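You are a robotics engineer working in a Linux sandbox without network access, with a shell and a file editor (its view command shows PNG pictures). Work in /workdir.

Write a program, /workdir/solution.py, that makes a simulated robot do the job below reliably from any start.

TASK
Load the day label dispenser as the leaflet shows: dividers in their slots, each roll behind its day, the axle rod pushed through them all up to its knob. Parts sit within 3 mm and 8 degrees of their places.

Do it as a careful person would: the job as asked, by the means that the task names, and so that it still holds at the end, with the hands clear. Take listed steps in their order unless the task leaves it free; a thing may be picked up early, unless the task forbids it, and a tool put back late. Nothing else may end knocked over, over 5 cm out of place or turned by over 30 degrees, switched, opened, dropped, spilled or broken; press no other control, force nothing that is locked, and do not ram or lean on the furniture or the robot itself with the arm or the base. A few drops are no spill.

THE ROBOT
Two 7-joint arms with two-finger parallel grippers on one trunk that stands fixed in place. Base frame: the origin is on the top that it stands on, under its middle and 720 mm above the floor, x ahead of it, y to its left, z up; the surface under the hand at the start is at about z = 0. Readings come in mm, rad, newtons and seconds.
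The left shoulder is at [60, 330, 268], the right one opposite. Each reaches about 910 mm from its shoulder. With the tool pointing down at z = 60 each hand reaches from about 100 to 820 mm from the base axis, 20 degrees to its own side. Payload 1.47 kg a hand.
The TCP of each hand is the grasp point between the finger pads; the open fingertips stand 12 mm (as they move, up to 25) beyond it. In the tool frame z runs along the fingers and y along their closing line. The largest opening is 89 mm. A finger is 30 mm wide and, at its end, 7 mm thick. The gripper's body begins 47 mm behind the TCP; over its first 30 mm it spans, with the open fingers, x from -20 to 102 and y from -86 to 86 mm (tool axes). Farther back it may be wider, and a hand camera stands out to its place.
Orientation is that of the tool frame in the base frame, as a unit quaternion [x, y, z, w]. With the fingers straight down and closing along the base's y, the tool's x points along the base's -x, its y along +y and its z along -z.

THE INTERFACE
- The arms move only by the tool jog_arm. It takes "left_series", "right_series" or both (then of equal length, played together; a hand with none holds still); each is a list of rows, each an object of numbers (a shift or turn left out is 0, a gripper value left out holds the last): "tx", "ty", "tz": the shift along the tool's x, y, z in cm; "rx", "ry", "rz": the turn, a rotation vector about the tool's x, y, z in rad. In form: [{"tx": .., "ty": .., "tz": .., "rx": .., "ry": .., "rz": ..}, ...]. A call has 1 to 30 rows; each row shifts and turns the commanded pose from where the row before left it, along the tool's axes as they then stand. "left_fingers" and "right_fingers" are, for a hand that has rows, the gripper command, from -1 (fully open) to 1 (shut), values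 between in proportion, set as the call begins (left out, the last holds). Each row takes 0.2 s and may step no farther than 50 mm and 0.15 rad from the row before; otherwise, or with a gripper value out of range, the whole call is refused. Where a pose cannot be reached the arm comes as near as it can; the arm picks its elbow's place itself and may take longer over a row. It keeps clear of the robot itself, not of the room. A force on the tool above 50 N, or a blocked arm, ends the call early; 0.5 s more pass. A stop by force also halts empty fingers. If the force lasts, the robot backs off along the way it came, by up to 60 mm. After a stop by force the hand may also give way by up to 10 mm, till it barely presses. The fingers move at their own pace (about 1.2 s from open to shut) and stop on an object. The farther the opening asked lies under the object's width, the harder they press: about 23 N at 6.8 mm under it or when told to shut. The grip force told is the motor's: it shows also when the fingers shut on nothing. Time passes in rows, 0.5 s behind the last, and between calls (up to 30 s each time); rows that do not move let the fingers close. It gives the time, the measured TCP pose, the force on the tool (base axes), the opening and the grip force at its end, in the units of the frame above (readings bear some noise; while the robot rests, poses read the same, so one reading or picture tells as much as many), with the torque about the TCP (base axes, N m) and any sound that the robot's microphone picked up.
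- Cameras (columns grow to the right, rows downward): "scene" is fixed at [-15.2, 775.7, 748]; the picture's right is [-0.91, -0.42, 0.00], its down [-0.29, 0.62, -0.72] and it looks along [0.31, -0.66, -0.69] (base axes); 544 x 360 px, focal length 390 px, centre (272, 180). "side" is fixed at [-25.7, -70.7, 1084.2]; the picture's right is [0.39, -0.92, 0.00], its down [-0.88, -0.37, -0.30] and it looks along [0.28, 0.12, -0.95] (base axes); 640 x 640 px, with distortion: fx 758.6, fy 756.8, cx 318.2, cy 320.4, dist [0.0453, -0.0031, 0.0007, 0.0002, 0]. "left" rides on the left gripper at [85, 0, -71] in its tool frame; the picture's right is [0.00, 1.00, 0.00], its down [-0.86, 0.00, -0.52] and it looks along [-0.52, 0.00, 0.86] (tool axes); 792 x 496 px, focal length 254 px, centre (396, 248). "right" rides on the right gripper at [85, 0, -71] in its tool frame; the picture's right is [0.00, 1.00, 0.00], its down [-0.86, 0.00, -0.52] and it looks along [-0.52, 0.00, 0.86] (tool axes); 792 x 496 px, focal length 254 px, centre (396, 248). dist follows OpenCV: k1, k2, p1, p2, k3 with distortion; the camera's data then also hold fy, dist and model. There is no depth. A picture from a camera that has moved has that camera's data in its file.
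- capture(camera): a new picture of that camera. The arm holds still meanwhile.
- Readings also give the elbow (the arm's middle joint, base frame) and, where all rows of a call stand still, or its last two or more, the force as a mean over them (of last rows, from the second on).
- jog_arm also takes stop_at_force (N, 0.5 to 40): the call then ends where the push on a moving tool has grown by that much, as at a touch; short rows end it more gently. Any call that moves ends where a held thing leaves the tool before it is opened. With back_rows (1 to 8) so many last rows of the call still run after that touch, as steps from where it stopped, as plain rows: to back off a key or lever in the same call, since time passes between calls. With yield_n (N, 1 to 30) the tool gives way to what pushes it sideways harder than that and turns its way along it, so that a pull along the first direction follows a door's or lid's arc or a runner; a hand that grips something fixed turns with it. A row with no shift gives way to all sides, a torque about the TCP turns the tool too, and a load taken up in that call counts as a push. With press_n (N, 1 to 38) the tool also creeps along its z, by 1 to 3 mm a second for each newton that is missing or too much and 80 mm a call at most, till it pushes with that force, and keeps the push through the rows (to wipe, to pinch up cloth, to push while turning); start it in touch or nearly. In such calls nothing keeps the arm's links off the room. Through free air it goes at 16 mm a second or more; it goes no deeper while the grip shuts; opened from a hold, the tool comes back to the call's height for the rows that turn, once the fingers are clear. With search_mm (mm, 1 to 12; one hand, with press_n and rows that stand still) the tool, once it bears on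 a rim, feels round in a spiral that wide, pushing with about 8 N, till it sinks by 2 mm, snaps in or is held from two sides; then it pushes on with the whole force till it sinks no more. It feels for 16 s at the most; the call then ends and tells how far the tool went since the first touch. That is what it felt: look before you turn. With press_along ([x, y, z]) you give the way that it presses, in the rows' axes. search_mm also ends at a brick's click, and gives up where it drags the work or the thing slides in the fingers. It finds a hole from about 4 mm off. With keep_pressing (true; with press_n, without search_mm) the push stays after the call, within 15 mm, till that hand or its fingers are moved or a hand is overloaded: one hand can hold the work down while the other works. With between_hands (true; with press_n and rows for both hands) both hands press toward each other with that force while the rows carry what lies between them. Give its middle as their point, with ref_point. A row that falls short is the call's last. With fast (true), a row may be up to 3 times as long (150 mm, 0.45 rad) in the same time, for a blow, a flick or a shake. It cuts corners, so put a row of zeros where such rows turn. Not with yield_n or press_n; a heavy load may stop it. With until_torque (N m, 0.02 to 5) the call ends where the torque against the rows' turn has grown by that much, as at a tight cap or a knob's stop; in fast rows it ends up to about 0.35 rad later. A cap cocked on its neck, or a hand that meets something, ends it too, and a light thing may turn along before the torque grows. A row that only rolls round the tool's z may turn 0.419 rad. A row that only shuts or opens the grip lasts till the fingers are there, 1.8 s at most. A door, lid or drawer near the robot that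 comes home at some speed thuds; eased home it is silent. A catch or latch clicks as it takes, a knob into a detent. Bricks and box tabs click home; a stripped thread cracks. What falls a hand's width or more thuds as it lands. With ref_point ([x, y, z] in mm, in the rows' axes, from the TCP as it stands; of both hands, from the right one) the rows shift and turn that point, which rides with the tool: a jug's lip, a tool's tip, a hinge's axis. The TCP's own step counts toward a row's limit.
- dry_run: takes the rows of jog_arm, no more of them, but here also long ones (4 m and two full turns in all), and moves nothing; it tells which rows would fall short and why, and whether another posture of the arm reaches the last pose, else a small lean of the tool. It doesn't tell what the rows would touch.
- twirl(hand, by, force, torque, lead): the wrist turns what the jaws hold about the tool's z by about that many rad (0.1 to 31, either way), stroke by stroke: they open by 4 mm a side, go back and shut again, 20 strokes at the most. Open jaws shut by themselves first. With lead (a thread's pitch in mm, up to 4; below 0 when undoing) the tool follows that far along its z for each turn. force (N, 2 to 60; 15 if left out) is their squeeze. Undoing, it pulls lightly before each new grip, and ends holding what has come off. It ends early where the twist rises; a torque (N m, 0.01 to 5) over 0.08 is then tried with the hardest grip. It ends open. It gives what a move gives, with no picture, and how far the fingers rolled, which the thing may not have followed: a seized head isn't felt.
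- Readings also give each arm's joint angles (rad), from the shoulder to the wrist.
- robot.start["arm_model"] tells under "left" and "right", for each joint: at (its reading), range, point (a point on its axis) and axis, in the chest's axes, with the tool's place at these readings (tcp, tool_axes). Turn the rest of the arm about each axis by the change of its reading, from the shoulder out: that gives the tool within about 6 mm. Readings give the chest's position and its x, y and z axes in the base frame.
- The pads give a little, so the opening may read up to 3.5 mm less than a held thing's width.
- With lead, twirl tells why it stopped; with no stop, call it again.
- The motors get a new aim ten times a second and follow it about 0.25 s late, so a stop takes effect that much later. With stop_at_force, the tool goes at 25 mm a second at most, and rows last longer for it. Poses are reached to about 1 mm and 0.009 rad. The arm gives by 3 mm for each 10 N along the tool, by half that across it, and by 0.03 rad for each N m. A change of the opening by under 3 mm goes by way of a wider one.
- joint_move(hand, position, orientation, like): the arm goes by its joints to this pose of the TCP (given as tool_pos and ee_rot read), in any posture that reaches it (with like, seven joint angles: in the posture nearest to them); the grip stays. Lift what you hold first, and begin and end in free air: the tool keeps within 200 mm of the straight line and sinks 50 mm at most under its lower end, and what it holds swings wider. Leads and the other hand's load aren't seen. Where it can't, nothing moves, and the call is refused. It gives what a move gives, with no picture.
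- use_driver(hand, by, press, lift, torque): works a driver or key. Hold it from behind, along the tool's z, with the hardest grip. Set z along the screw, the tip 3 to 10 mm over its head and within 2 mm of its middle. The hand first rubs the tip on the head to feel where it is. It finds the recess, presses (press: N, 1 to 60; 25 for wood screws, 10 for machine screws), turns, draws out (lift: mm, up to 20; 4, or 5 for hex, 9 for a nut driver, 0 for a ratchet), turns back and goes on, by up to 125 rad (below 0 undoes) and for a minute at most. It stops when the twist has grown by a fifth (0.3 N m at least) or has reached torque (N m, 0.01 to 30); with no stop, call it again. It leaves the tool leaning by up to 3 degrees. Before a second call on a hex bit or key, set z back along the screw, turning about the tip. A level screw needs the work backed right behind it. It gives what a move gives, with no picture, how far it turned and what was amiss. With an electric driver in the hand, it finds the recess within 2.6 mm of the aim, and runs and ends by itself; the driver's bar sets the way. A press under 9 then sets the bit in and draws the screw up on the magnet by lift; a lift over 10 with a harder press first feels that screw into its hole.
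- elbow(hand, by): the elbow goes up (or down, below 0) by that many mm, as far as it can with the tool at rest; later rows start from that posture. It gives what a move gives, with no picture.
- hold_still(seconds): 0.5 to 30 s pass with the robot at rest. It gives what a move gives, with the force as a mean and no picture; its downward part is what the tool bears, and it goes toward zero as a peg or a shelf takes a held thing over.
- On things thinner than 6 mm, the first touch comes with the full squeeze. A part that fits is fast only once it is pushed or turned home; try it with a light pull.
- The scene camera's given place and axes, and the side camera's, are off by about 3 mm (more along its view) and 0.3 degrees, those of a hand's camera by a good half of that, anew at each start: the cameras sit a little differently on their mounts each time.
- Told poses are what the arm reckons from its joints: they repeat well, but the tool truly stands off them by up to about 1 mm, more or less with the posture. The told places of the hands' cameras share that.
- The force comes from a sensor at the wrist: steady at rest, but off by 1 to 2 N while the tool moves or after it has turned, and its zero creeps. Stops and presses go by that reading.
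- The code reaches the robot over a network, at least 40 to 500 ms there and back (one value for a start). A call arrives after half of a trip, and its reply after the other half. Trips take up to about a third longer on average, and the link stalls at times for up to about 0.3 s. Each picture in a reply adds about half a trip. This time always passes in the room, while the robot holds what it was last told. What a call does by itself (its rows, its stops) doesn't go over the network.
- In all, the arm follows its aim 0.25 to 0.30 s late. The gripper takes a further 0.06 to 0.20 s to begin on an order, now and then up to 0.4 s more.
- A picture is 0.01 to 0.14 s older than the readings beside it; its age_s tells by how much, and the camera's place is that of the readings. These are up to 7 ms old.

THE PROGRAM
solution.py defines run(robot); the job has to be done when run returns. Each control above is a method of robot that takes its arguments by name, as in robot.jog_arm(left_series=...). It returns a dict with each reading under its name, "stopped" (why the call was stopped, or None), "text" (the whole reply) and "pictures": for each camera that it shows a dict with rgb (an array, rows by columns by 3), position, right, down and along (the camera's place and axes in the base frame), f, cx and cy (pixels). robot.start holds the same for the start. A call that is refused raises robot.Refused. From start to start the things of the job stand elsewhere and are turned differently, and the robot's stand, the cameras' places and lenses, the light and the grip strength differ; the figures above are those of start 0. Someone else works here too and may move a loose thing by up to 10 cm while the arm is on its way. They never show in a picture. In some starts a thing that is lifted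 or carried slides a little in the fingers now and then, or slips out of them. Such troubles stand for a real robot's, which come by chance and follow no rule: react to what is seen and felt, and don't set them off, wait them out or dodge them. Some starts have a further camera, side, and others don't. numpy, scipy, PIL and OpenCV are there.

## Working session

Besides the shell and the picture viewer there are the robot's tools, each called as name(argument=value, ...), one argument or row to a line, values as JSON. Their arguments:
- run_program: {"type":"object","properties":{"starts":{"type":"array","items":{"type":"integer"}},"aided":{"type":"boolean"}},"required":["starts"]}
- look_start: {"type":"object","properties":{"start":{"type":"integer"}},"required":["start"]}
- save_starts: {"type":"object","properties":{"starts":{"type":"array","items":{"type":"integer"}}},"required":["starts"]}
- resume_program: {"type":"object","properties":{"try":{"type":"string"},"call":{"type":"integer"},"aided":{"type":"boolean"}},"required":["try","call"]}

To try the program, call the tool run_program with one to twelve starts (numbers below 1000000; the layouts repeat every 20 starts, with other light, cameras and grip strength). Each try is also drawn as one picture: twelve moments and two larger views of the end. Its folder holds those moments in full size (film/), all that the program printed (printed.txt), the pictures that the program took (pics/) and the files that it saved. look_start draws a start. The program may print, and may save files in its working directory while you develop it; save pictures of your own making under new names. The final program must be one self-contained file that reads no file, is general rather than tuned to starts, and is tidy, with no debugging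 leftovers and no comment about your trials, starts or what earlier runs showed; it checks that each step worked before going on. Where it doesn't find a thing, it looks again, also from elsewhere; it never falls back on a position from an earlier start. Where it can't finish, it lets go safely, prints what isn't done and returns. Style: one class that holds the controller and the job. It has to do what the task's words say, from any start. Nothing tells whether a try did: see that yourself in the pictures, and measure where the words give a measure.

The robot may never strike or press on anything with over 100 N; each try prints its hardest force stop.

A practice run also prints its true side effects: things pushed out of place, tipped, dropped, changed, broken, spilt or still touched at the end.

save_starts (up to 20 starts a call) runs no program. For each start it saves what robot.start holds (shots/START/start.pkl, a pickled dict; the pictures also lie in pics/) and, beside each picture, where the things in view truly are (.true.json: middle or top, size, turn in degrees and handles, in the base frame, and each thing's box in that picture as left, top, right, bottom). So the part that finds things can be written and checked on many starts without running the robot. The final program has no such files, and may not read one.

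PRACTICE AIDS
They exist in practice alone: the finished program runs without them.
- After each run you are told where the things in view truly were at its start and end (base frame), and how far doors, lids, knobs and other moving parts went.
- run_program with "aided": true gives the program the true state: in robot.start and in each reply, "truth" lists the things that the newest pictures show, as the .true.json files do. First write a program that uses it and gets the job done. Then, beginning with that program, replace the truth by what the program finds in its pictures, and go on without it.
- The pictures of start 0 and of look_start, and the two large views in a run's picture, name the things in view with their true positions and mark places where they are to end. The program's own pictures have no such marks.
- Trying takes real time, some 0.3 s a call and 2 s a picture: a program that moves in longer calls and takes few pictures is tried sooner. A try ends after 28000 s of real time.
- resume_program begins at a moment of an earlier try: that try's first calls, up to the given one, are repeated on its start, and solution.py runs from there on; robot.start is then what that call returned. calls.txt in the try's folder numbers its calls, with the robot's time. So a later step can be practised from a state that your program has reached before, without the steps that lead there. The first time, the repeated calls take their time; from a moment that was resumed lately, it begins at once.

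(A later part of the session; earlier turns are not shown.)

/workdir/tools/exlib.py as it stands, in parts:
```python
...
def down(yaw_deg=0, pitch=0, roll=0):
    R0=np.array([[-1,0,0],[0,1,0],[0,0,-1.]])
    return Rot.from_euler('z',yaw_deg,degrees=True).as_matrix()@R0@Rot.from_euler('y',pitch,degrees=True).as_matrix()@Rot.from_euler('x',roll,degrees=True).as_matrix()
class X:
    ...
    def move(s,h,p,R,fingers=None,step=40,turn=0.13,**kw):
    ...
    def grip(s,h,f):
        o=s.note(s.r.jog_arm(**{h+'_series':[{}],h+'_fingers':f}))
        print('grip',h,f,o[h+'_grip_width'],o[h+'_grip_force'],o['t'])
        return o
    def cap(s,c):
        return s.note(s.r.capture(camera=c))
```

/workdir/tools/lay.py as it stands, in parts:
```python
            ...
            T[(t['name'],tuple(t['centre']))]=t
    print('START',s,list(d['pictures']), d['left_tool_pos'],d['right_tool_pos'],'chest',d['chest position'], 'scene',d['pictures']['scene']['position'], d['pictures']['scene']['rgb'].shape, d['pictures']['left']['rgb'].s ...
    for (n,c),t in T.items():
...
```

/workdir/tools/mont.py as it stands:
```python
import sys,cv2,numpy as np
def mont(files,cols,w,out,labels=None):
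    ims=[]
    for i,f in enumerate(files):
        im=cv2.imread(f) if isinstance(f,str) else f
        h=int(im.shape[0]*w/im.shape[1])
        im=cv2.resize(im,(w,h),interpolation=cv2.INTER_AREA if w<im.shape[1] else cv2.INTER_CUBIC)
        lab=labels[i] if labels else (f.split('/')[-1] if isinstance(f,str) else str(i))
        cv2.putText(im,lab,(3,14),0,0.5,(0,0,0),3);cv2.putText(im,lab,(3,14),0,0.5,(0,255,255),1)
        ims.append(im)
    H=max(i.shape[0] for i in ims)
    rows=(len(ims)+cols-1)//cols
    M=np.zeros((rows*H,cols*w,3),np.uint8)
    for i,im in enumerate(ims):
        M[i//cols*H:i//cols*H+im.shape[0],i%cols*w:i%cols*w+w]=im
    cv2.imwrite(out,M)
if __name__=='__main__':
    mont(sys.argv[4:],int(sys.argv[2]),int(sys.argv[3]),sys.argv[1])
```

View /workdir/tmp/m.png

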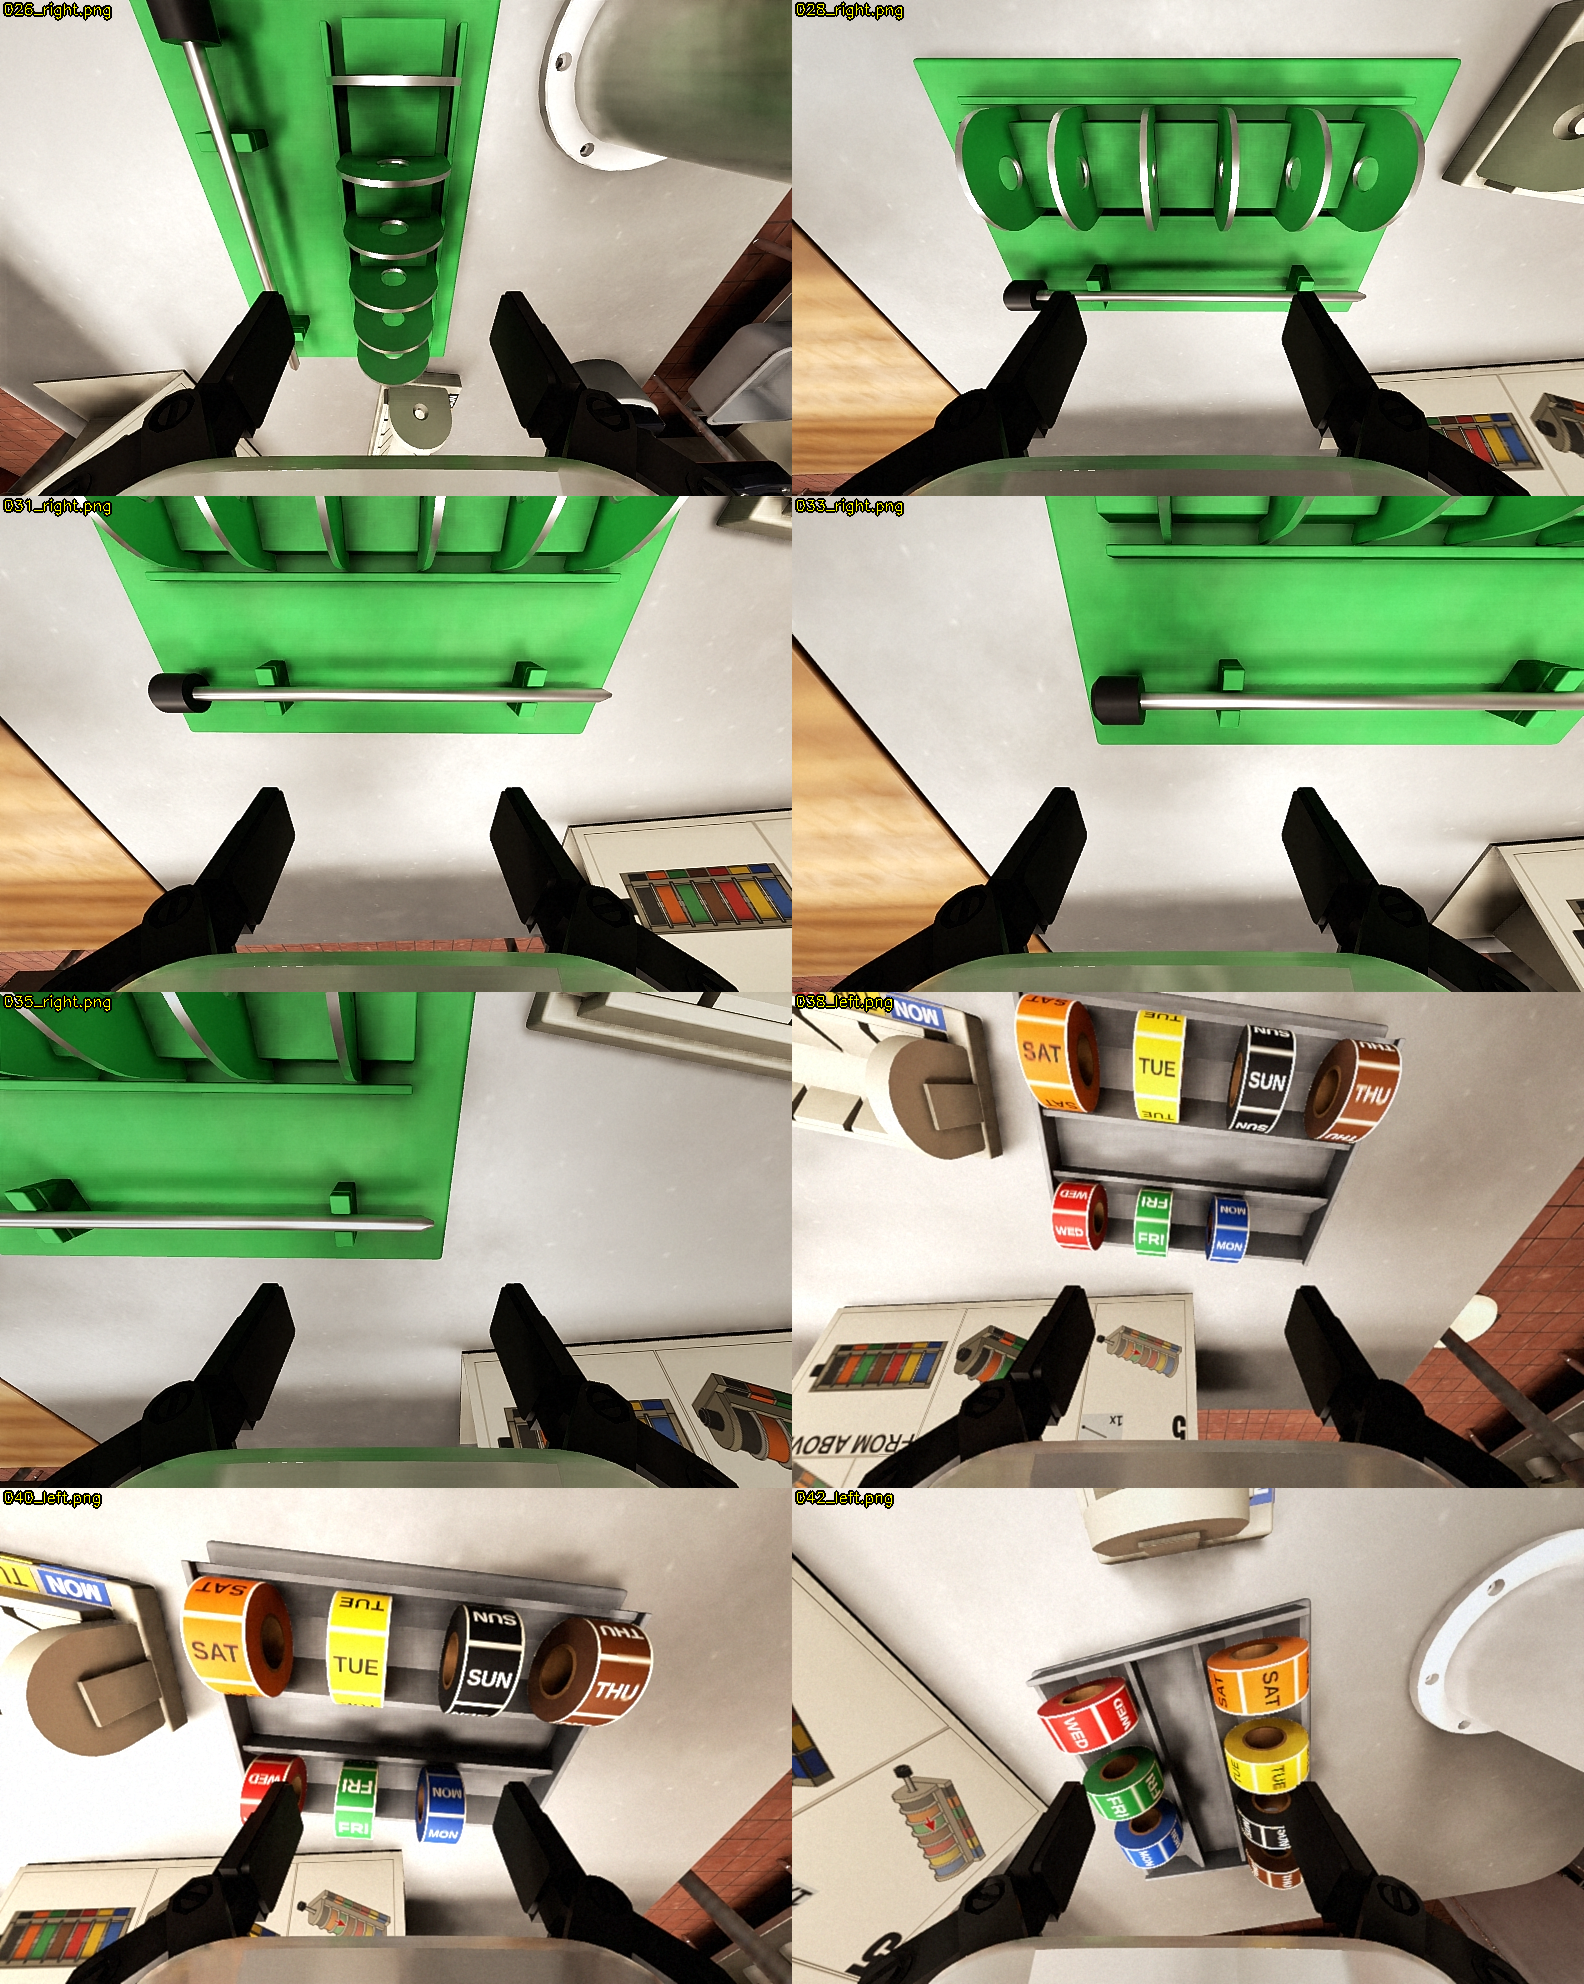

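```bash
cd /workdir; cat > tools/viz.py <<'E'
import cv2,json,numpy as np
def load(p):
    d=json.load(open(p.replace('.png','')+'.json'))
    for k in('position','right','down','along'): d[k]=np.array(d[k],float)
    d['bgr']=cv2.imread(p.replace('.png','')+'.png'); d['rgb']=d['bgr'][...,::-1].copy()
    return d
def proj(c,P):
    d=np.asarray(P,float)-c['position']
    z=d@c['along']
    return np.stack([c['cx']+c['f']*(d@c['right'])/z-0.5,c['cy']+c['f']*(d@c['down'])/z-0.5],-1)
def ray(c,uv):
    uv=np.asarray(uv,float)
    return c['along']+((uv[...,0:1]+0.5-c['cx'])/c['f'])*c['right']+((uv[...,1:2]+0.5-c['cy'])/c['f'])*c['down']
def frame(x,y,yaw):
    a=np.radians(yaw); T=np.eye(4); T[:2,:2]=[[np.cos(a),-np.sin(a)],[np.sin(a),np.cos(a)]]; T[:2,3]=x,y
    return T
def local(c,T):
    d=dict(c); R=T[:3,:3]
    d['position']=R.T@(c['position']-T[:3,3])
    for k in('right','down','along'): d[k]=R.T@c[k]
    return d
def rect(c,axis,val,ur,vr,s=6,grid=10,o=None):
    u=np.arange(ur[0],ur[1],1/s); v=np.arange(vr[1],vr[0],-1/s)
    U,V=np.meshgrid(u,v); W=np.full_like(U,val)
    P={'z':(U,V,W),'x':(W,U,V),'y':(U,W,V)}[axis]
    uv=proj(c,np.stack(P,-1)).astype(np.float32)
    im=cv2.remap(c['bgr'],uv[...,0],uv[...,1],cv2.INTER_CUBIC)
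    ov=im.copy()
    for g in np.arange(np.ceil(ur[0]/grid)*grid,ur[1],grid):
        x=int(round((g-ur[0])*s)); cv2.line(ov,(x,0),(x,im.shape[0]),(255,255,0),1); cv2.putText(im,str(int(g)),(x+2,12),0,0.38,(0,0,255),1); cv2.putText(ov,str(int(g)),(x+2,12),0,0.38,(0,0,255),1)
    for g in np.arange(np.ceil(vr[0]/grid)*grid,vr[1],grid):
        y=int(round((vr[1]-g)*s)); cv2.line(ov,(0,y),(im.shape[1],y),(255,255,0),1); cv2.putText(im,str(int(g)),(2,y-2),0,0.38,(0,0,255),1); cv2.putText(ov,str(int(g)),(2,y-2),0,0.38,(0,0,255),1)
    return cv2.addWeighted(im,0.65,ov,0.35,0)
def tri(obs):
    A=np.zeros((3,3));b=np.zeros(3)
    for c,uv in obs:
        d=ray(c,uv); d/=np.linalg.norm(d); M=np.eye(3)-np.outer(d,d); A+=M; b+=M@c['position']
    P=np.linalg.solve(A,b)
    return P,[np.round(proj(c,P)-uv,1) for c,uv in obs]
def stack(rows):
    W=max(sum(i.shape[1] for i in r) for r in rows); out=[]
    for r in rows:
        H=max(i.shape[0] for i in r); M=np.zeros((H,W,3),np.uint8); x=0
        for i in r: M[:i.shape[0],x:x+i.shape[1]]=i; x+=i.shape[1]
        out.append(M)
    return np.vstack(out)
E
python3 - <<'E'
import sys; sys.path.insert(0,'tools')
from viz import *
T=frame(223,80,-102)
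L=lambda n:local(load(f'runs/004_start1/pics/{n}'),T)
a=[rect(L(n),'x',x,(-50,50),(-5,85),6) for n,x in(('011_right',-110),('009_right',-110),('009_right',114))]
b=[rect(L(n),'x',x,(-50,50),(-5,85),6) for n,x in(('014_right',114),('018_right',126),('040_left',-122))]
cv2.imwrite('tmp/a.png',stack([a,b,[rect(L('009_right'),'z',18,(-150,150),(-55,55),6)]]))
E
```

```text
(no output)
```

View /workdir/tmp/a.png

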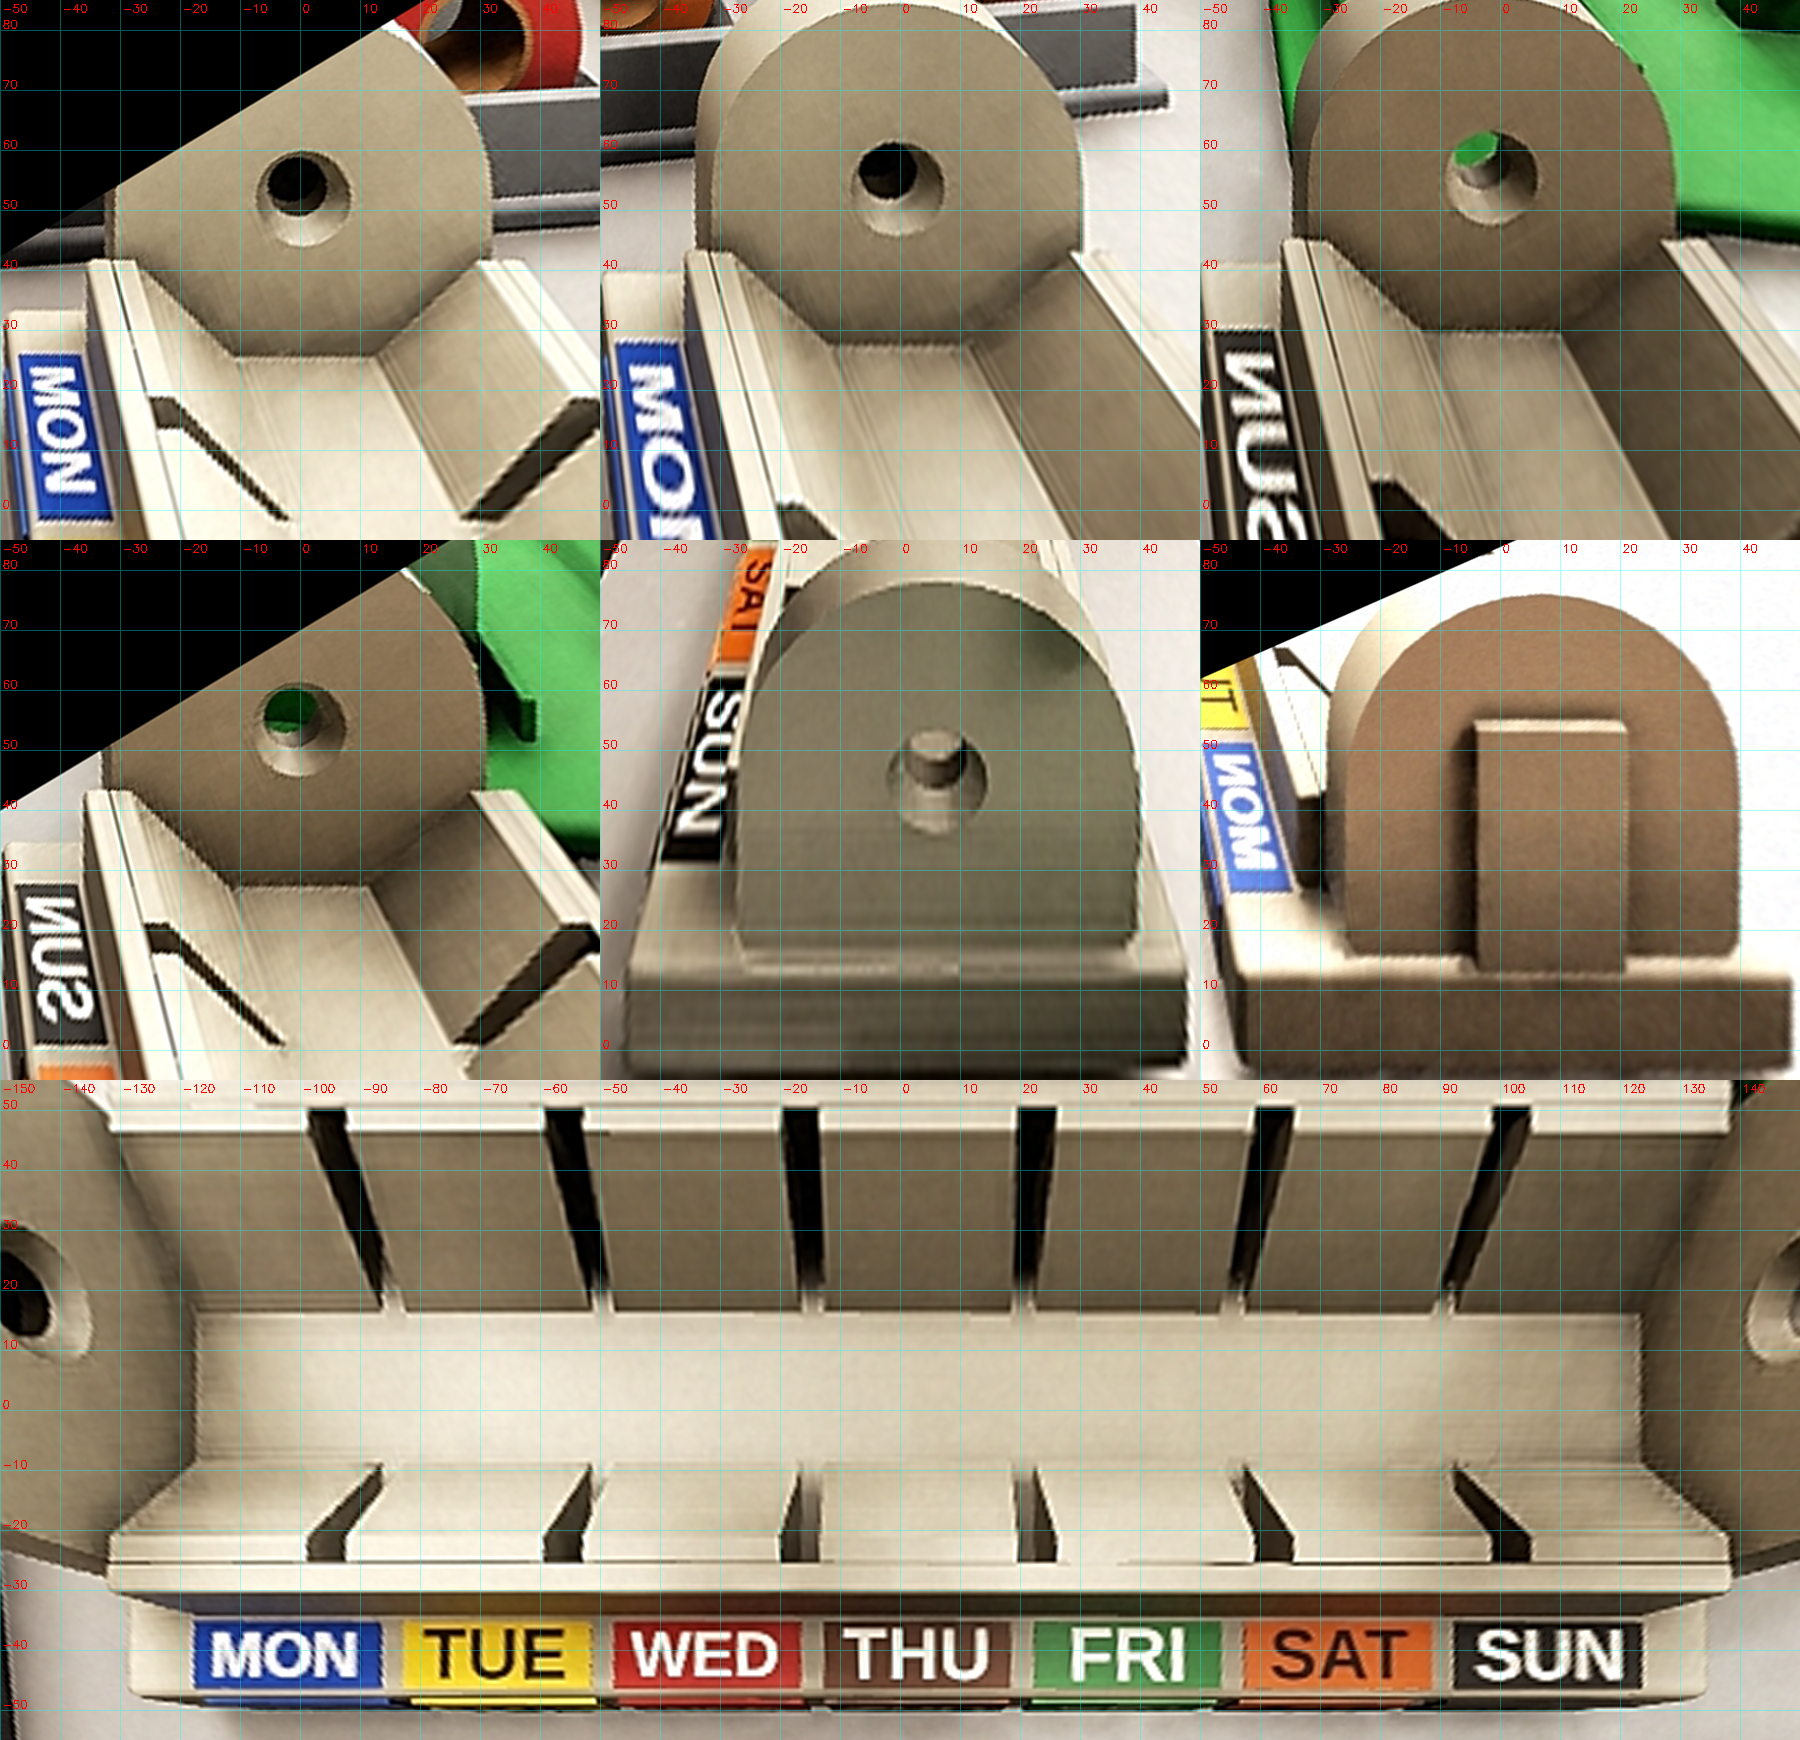

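```bash
cd /workdir; python3 - <<'E'
import sys; sys.path.insert(0,'tools')
from viz import *
T=frame(223,80,-102)
L=lambda n:local(load(f'runs/004_start1/pics/{n}'),T)
V={n:L(n+'_right') for n in('005','007','009','011','014','016','018','021')}
for n,v in V.items(): print(n,np.round(v['position'],1))
def pt(n,axis,val,u,v):
    P={'z':(u,v,val),'x':(val,u,v)}[axis]
    return V[n],proj(V[n],np.array(P,float))
# read off the rectified panels
print('mon hole',tri([pt('011','x',-110,0.8,51.9),pt('009','x',-110,-0.4,53.6)]))
print('sun hole',tri([pt('009','x',114,-1.3,55.2),pt('014','x',114,0,53.5)]))
print('mon floor corner front',tri([pt('011','x',-110,-11,25.7),pt('009','x',-110,-11.5,27.7)]))
print('mon floor corner back',tri([pt('011','x',-110,12.3,25.7),pt('009','x',-110,11,27.7)]))
print('mon top back',tri([pt('011','x',-110,29.8,41.6),pt('009','x',-110,28.5,43.2)]))
print('mon top front',tri([pt('011','x',-110,-27.7,41.6),pt('009','x',-110,-28.5,43.2)]))
def g(v,z):
    U,W=np.meshgrid(np.arange(-60,60,.3),np.arange(-43,-33,.3))
    uv=proj(v,np.stack([U,W,np.full_like(U,z)],-1)).astype(np.float32)
    a=cv2.remap(v['bgr'],uv[...,0],uv[...,1],cv2.INTER_LINEAR).astype(float); a-=a.mean((0,1)); return a/np.linalg.norm(a)
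for z in range(12,30): print(z,round((g(V['011'],z)*g(V['014'],z)).sum(),3),end='; ')
E
cat tools/exlib.py > solution.py; cat >> solution.py <<'E'
def run(robot):
    x=X(robot); Z=np.array([0,0,1.])
    x.move('right',[380,-150,280],down(0))
    x.move('left',[330,400,280],down(0))
    c=np.array([223,80,0.]); yaw=-12
    ex=np.array([np.cos(np.radians(-102)),np.sin(np.radians(-102)),0]); ey=np.array([-ex[1],ex[0],0])
    x.move('right',c+ey*60+Z*200,down(yaw))
    for dx in (-70,0,70):
        x.move('right',c+ey*45+ex*dx+Z*105,down(yaw)); x.cap('right')
    for dx in (70,0,-70):
        x.move('right',c+ey*80+ex*dx+Z*50,down(yaw,-20)); x.cap('right')
    for dx in (-60,60):
        x.move('right',c+ey*75+ex*dx+Z*40,down(yaw,-0)); x.cap('right')
    x.move('right',c+ey*75+Z*130,down(yaw,0))
    for dx in (-60,60):
        x.move('right',c-ey*10+ex*dx+Z*110,down(yaw,25)); x.cap('right')
    x.move('right',c+ey*20+Z*130,down(yaw-80)); x.cap('right')
    x.move('right',c+ey*5+ex*60+Z*110,down(yaw-90)); x.cap('right')
    x.move('right',c+ey*5+ex*130+Z*110,down(yaw-90)); x.cap('right')
    x.move('right',c+ey*5+ex*150+Z*110,down(yaw-90,30)); x.cap('right')
    x.move('right',c+ey*5+ex*100+Z*130,down(yaw-90,50)); x.cap('right')
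    x.move('right',[260,-127,130],down(-4,0),fingers=0.6); x.cap('right')
    x.move('right',[223,-127,90],down(-4,0)); x.cap('right')
    x.move('right',[223,-127,52],down(-4,0)); x.cap('right')
    x.grip('right',1); x.cap('right')
    x.move('right',[223,-127,140],down(-4,0)); x.cap('right')
    x.move('right',[300,0,160],down(-4,0)); x.cap('right'); x.cap('side')
    x.move('left',[300,200,170],down(0)); x.cap('left')
    x.move('left',[300,150,130],down(-80,-20)); x.cap('left')
    x.move('left',[300,100,110],down(-90,-35)); x.cap('left')
E
sed -i 's/x.grip(.right.,1); x.cap(.right.)/x.grip("right",1); x.cap("right")/' solution.py
```

```text
005 [  0.8 -26.6 270.2]
007 [  1.5 -36.3 190.1]
009 [  1.4 -65.3 170.9]
011 [ 80.6 -65.9 175.1]
014 [-80.1 -65.6 175.8]
016 [191.3 -40.9 200.7]
018 [226.   -0.8 170.2]
021 [125.7  -0.9 170.5]
mon hole (array([-114.4142722 ,    2.25160397,   48.99183948]), [array([ 0. , -0.2]), array([-0. ,  0.2])])
sun hole (array([118.62076201,   1.45645389,  50.51766242]), [array([0. , 0.3]), array([ 0. , -0.2])])
mon floor corner front (array([-113.79576151,   -9.79485338,   22.76555902]), [array([-0. ,  0.2]), array([ 0. , -0.2])])
mon floor corner back (array([-114.15565866,   13.91822487,   22.39358081]), [array([ 0. , -0.1]), array([-0. ,  0.1])])
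mon top back (array([-113.64867586,   31.5968102 ,   39.02307668]), [array([ 0. , -0.1]), array([-0.,  0.])])
mon top front (array([-113.80325378,  -27.09900091,   38.88137259]), [array([ 0.1, -0.3]), array([-0.1,  0.3])])
12 0.064; 13 0.108; 14 0.177; 15 0.275; 16 0.344; 17 0.292; 18 0.308; 19 0.411; 20 0.402; 21 0.385; 22 0.42; 23 0.715; 24 0.901; 25 0.591; 26 0.423; 27 0.463; 28 0.517; 29 0.493; 
```

run_program(
  starts=[1],
  aided=true,
)

```text
start 1: the program ran to its end; ended at 59 s after 53 calls; force stops 0; side effects: divider is still touched; picture: runs/005_start1/film.png
truly, at the start (base frame, mm): label dispenser middle [223.0, 80.0, 40.0], turned -102.0 degrees; monday label roll middle [346.0, 380.0, 35.0], turned -6.0 degrees; tuesday label roll middle [236.0, 333.0, 35.0], turned -6.0 degrees; wednesday label roll middle [333.0, 264.0, 35.0], turned -6.0 degrees; thursday label roll middle [248.0, 448.0, 35.0], turned -6.0 degrees; friday label roll middle [340.0, 322.0, 35.0], turned -6.0 degrees; saturday label roll middle [230.0, 275.0, 35.0], turned -6.0 degrees; sunday label roll middle [242.0, 391.0, 35.0], turned -6.0 degrees; divider middle [223.0, -127.0, 38.0], turned -94.0 degrees; divider middle [220.0, -166.0, 38.0], turned -94.0 degrees; divider middle [217.0, -206.0, 38.0], turned -94.0 degrees; divider middle [214.0, -246.0, 38.0], turned -94.0 degrees; divider middle [212.0, -286.0, 38.0], turned -94.0 degrees; divider middle [209.0, -326.0, 38.0], turned -94.0 degrees; axle rod middle [311.0, -233.0, 28.0], turned 176.0 degrees; day label leaflet middle [553.0, 150.0, 133.0], turned -87.0 degrees
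truly, at the end (base frame, mm): label dispenser middle [223.0, 80.0, 40.0], turned -102.0 degrees; monday label roll middle [346.0, 380.0, 35.0], turned -6.0 degrees; tuesday label roll middle [236.0, 333.0, 35.0], turned -6.0 degrees; wednesday label roll middle [333.0, 264.0, 35.0], turned -6.0 degrees; thursday label roll middle [248.0, 448.0, 35.0], turned -6.0 degrees; friday label roll middle [340.0, 322.0, 35.0], turned -6.0 degrees; saturday label roll middle [230.0, 275.0, 35.0], turned -6.0 degrees; sunday label roll middle [242.0, 391.0, 35.0], turned -6.0 degrees; divider middle [300.0, 0.0, 146.0], turned -94.0 degrees; divider middle [220.0, -168.0, 38.0], turned -94.0 degrees; divider middle [217.0, -208.0, 38.0], turned -94.0 degrees; divider middle [214.0, -248.0, 38.0], turned -94.0 degrees; divider middle [211.0, -288.0, 38.0], turned -94.0 degrees; divider middle [209.0, -328.0, 38.0], turned -94.0 degrees; axle rod middle [311.0, -233.0, 28.0], turned 176.0 degrees; roll cradle middle [292.0, 356.0, 15.0], turned -96.0 degrees
 right [225.7 140.8 110. ] err [-0.2  0.6  0.8] [ 0.02 -0.26 -0.01] stop None F [-0.3, -0.2, 0.6] w 88.8 q [ 0.32  0.47  0.83  2.    0.1   0.93 -1.89] t 22.6 [] 1.7
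move right [200.7  23.4 110. ] err [ 0.6 -0.5 -1.1] [ 0.28  0.3  -0.17] stop None F [0.0, -0.5, 0.7] w 88.8 q [-0.    0.02  0.99  2.41  0.49  0.94 -2.28] t 24.6 [] 1.7
move right [242.6  75.8 130. ] err [0.5 0.2 0.7] [-0.33 -0.32  0.06] stop None F [-0.4, -4.0, -2.3] w 88.8 q [ 0.11  0.11  1.05  2.28 -0.14  0.82 -0.28] t 28.0 [] 2.8
move right [215.4  20.3 110. ] err [-0.5  0.   0.1] [ 0.03  0.32 -0.02] stop None F [-0.4, -4.4, -2.4] w 88.8 q [ 0.12 -0.18  1.04  2.52  0.24  0.74 -0.39] t 29.7 [] 1.0
move right [200.9 -48.2 110. ] err [ 0.5  0.7 -0.1] [ 0.32 -0.03 -0.02] stop None F [-0.1, -4.4, -2.2] w 88.8 q [ 0.32 -0.47  0.83  2.73  0.49  0.8  -0.63] t 31.2 [] 1.1
move right [196.7 -67.8 110. ] err [-0.5 -0.6  0. ] [-0.19  0.02  0.07] stop None F [-1.1, -4.0, -1.4] w 88.8 q [ 1.47 -0.81 -0.97  3.14 -1.14  0.3   0.25] t 34.8 [] 2.7
move right [207.1 -18.9 130. ] err [-0.3  0.1 -0.6] [-0.31  0.18 -0.02] stop None F [-1.5, -3.8, -0.1] w 88.8 q [ 0.75 -0.11 -0.1   3.16 -0.77 -0.79  0.08] t 36.6 [] 1.2
move right [ 260 -127  130] err [-1.7  5.1  0.3] [ 2.58  1.52 -4.49] stop None F [0.0, -0.5, 0.0] w 17.9 q [ 0.76  0.02 -0.    2.32 -3.07 -0.79  0.85] t 40.8 [] 3.9
move right [ 223 -127   90] err [ 0.1 -0.6 -0.7] [-0.12 -0.11  0.1 ] stop None F [0.0, -0.4, -0.2] w 17.9 q [ 1.65  0.06 -0.78  2.44 -3.08 -0.66  0.89] t 42.8 [] 1.9
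move right [ 223 -127   52] err [ 0.5 -0.5  0. ] [-0.23 -0.11 -0.01] stop None F [-0.4, -0.1, 0.1] w 17.9 q [ 1.56  0.18 -0.74  2.46 -2.92 -0.56  0.7 ] t 44.2 [] 1.1
grip right 1 2.8 24.9 46.1
move right [ 223 -127  140] err [0.  0.2 0.3] [0.01 0.34 0.1 ] stop None F [0.1, -0.8, 0.0] w 2.8 q [ 2.68  0.22 -1.93  2.4  -2.86 -0.85  0.61] t 48.3 [] 4.1
move right [300   0 160] err [ 1.   0.1 -0.1] [-0.13 -0.34 -0.13] stop None F [0.4, 0.0, 0.0] w 2.8 q [ 1.73  0.6  -1.12  1.81 -2.55 -1.12  0.48] t 50.2 [] 2.4
move left [300 200 170] err [-1.2 -0.4 -0.2] [-0.11  0.23 -0.34] stop None F [0.1, 0.1, -0.1] w 88.8 q [ 1.39 -0.93 -0.81  2.73 -0.66  1.23 -2.07] t 52.9 [] 2.8
move left [300 150 130] err [-0.9  0.3  1.8] [0.28 0.12 1.27] stop None F [0.8, 0.9, 0.5] w 88.8 q [ 1.79 -2.02 -1.24  2.84 -1.43  1.75 -3.06] t 57.1 [] 4.9
move left [300 100 110] err [-0.9 48.7 20.8] [15.24  1.57 11.2 ] stop None F [1.0, 1.0, 0.6] w 88.8 q [ 1.8  -2.02 -1.25  2.84 -1.44  1.75 -3.06] t 58.4 [] 1.3
```

```bash
cd /workdir; ls runs/005_start1/pics | grep png | tr '\n' ' '; python3 tools/mont.py tmp/m.png 3 660 $(ls runs/005_start1/pics/0*.png | grep -v 000_ | sed -n '5p;7p;9p;13,14p;18,22p;24,25p')
```

```text
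000_left.png 000_right.png 000_scene.png 000_side.png 006_right.png 008_right.png 010_right.png 013_right.png 015_right.png 017_right.png 019_right.png 022_right.png 025_right.png 028_right.png 030_right.png 033_right.png 035_right.png 038_right.png 040_right.png 043_right.png 045_right.png 047_right.png 050_right.png 052_right.png 054_right.png 055_side.png 058_left.png 060_left.png 063_left.png 
```

View /workdir/tmp/m.png

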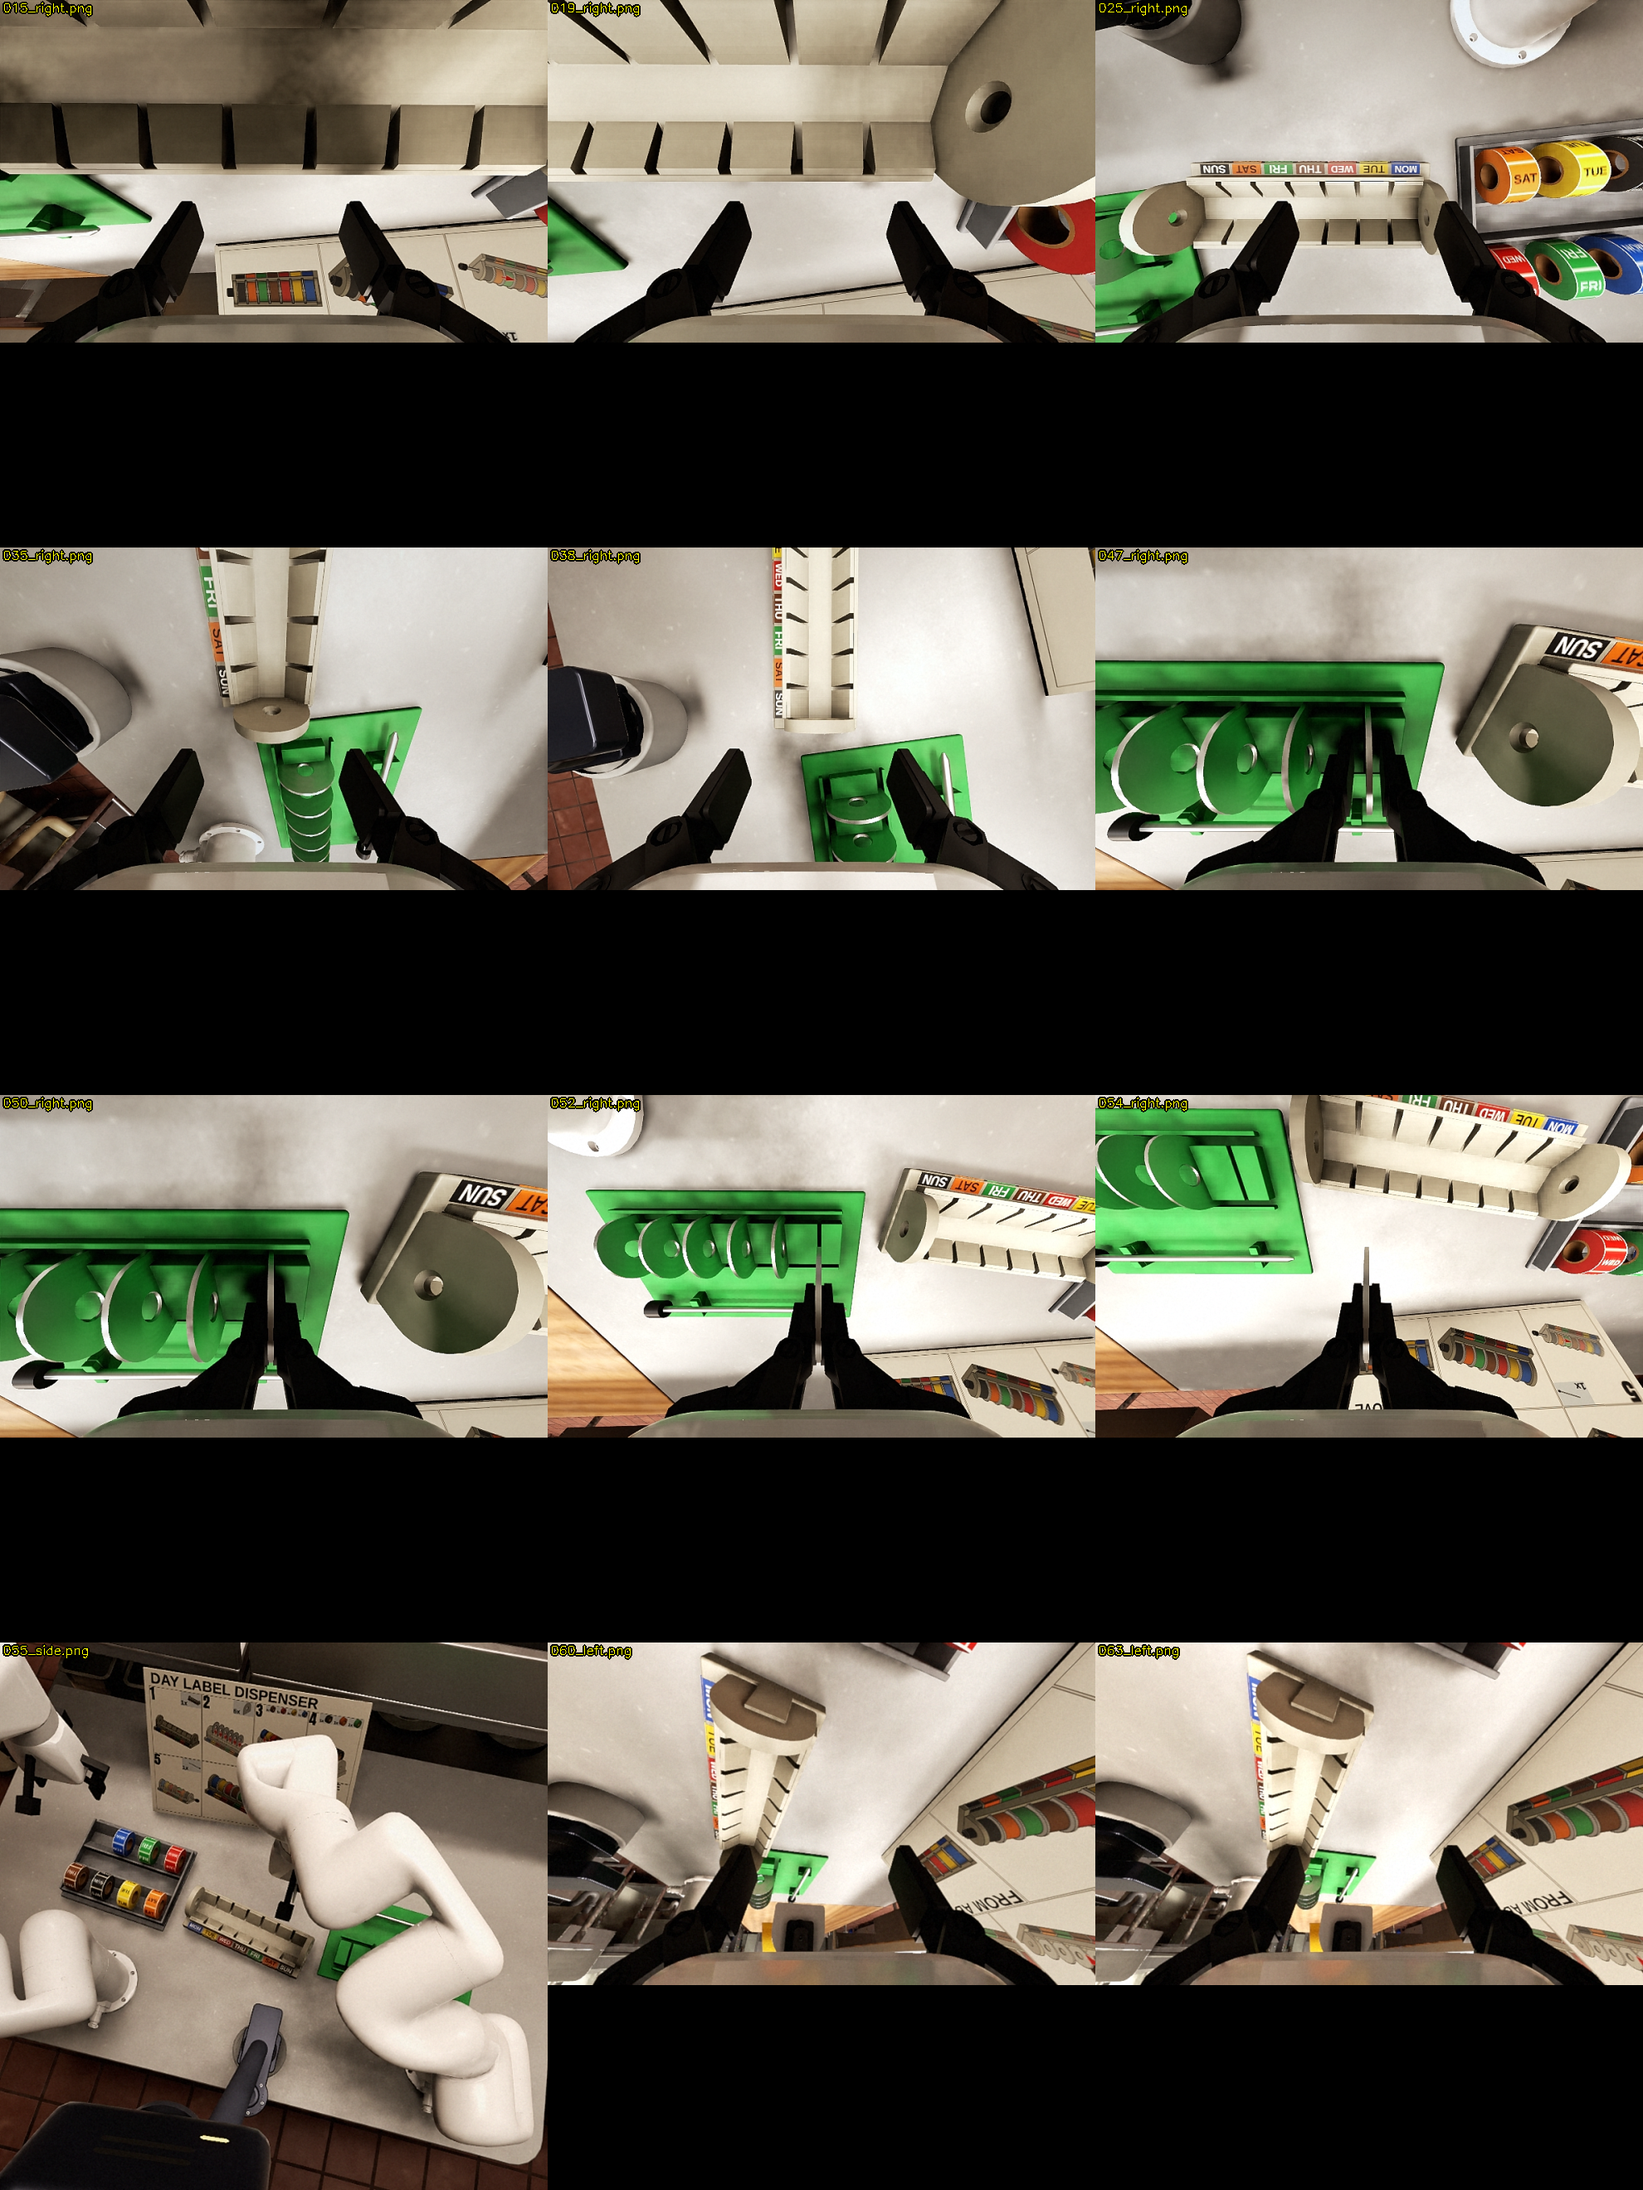

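```bash
cd /workdir; python3 - <<'E'
import sys; sys.path.insert(0,'tools')
from viz import *
# rack frame: x along dividers' row (yaw -94), y toward the rod; origin = middle of divider row
T=frame(215.8,-226.2,-94)
L=lambda r,n:local(load(f'runs/{r}_start1/pics/{n}'),T)
def rect2(v,*a,**k):
    v=dict(v); v['position']=v['position']-[0,0,2.3]; return rect(v,*a,**k)
a=[rect2(L('004','016_right'),'x',-58.5,(-45,45),(0,75),5),rect2(L('005','052_right'),'x',98.5,(-45,45),(0,75),5),rect2(L('004','009_right'),'x',-101.5,(-45,45),(0,75),5)]
b=[rect2(L('004','028_right'),'z',4,(-160,160),(-60,150),4.2,20)]
c=[rect2(L('004','031_right'),'z',28,(-160,160),(70,125),4.2,10)]
cv2.imwrite('tmp/a.png',stack([a,b,c]))
E
```

```text
(no output)
```

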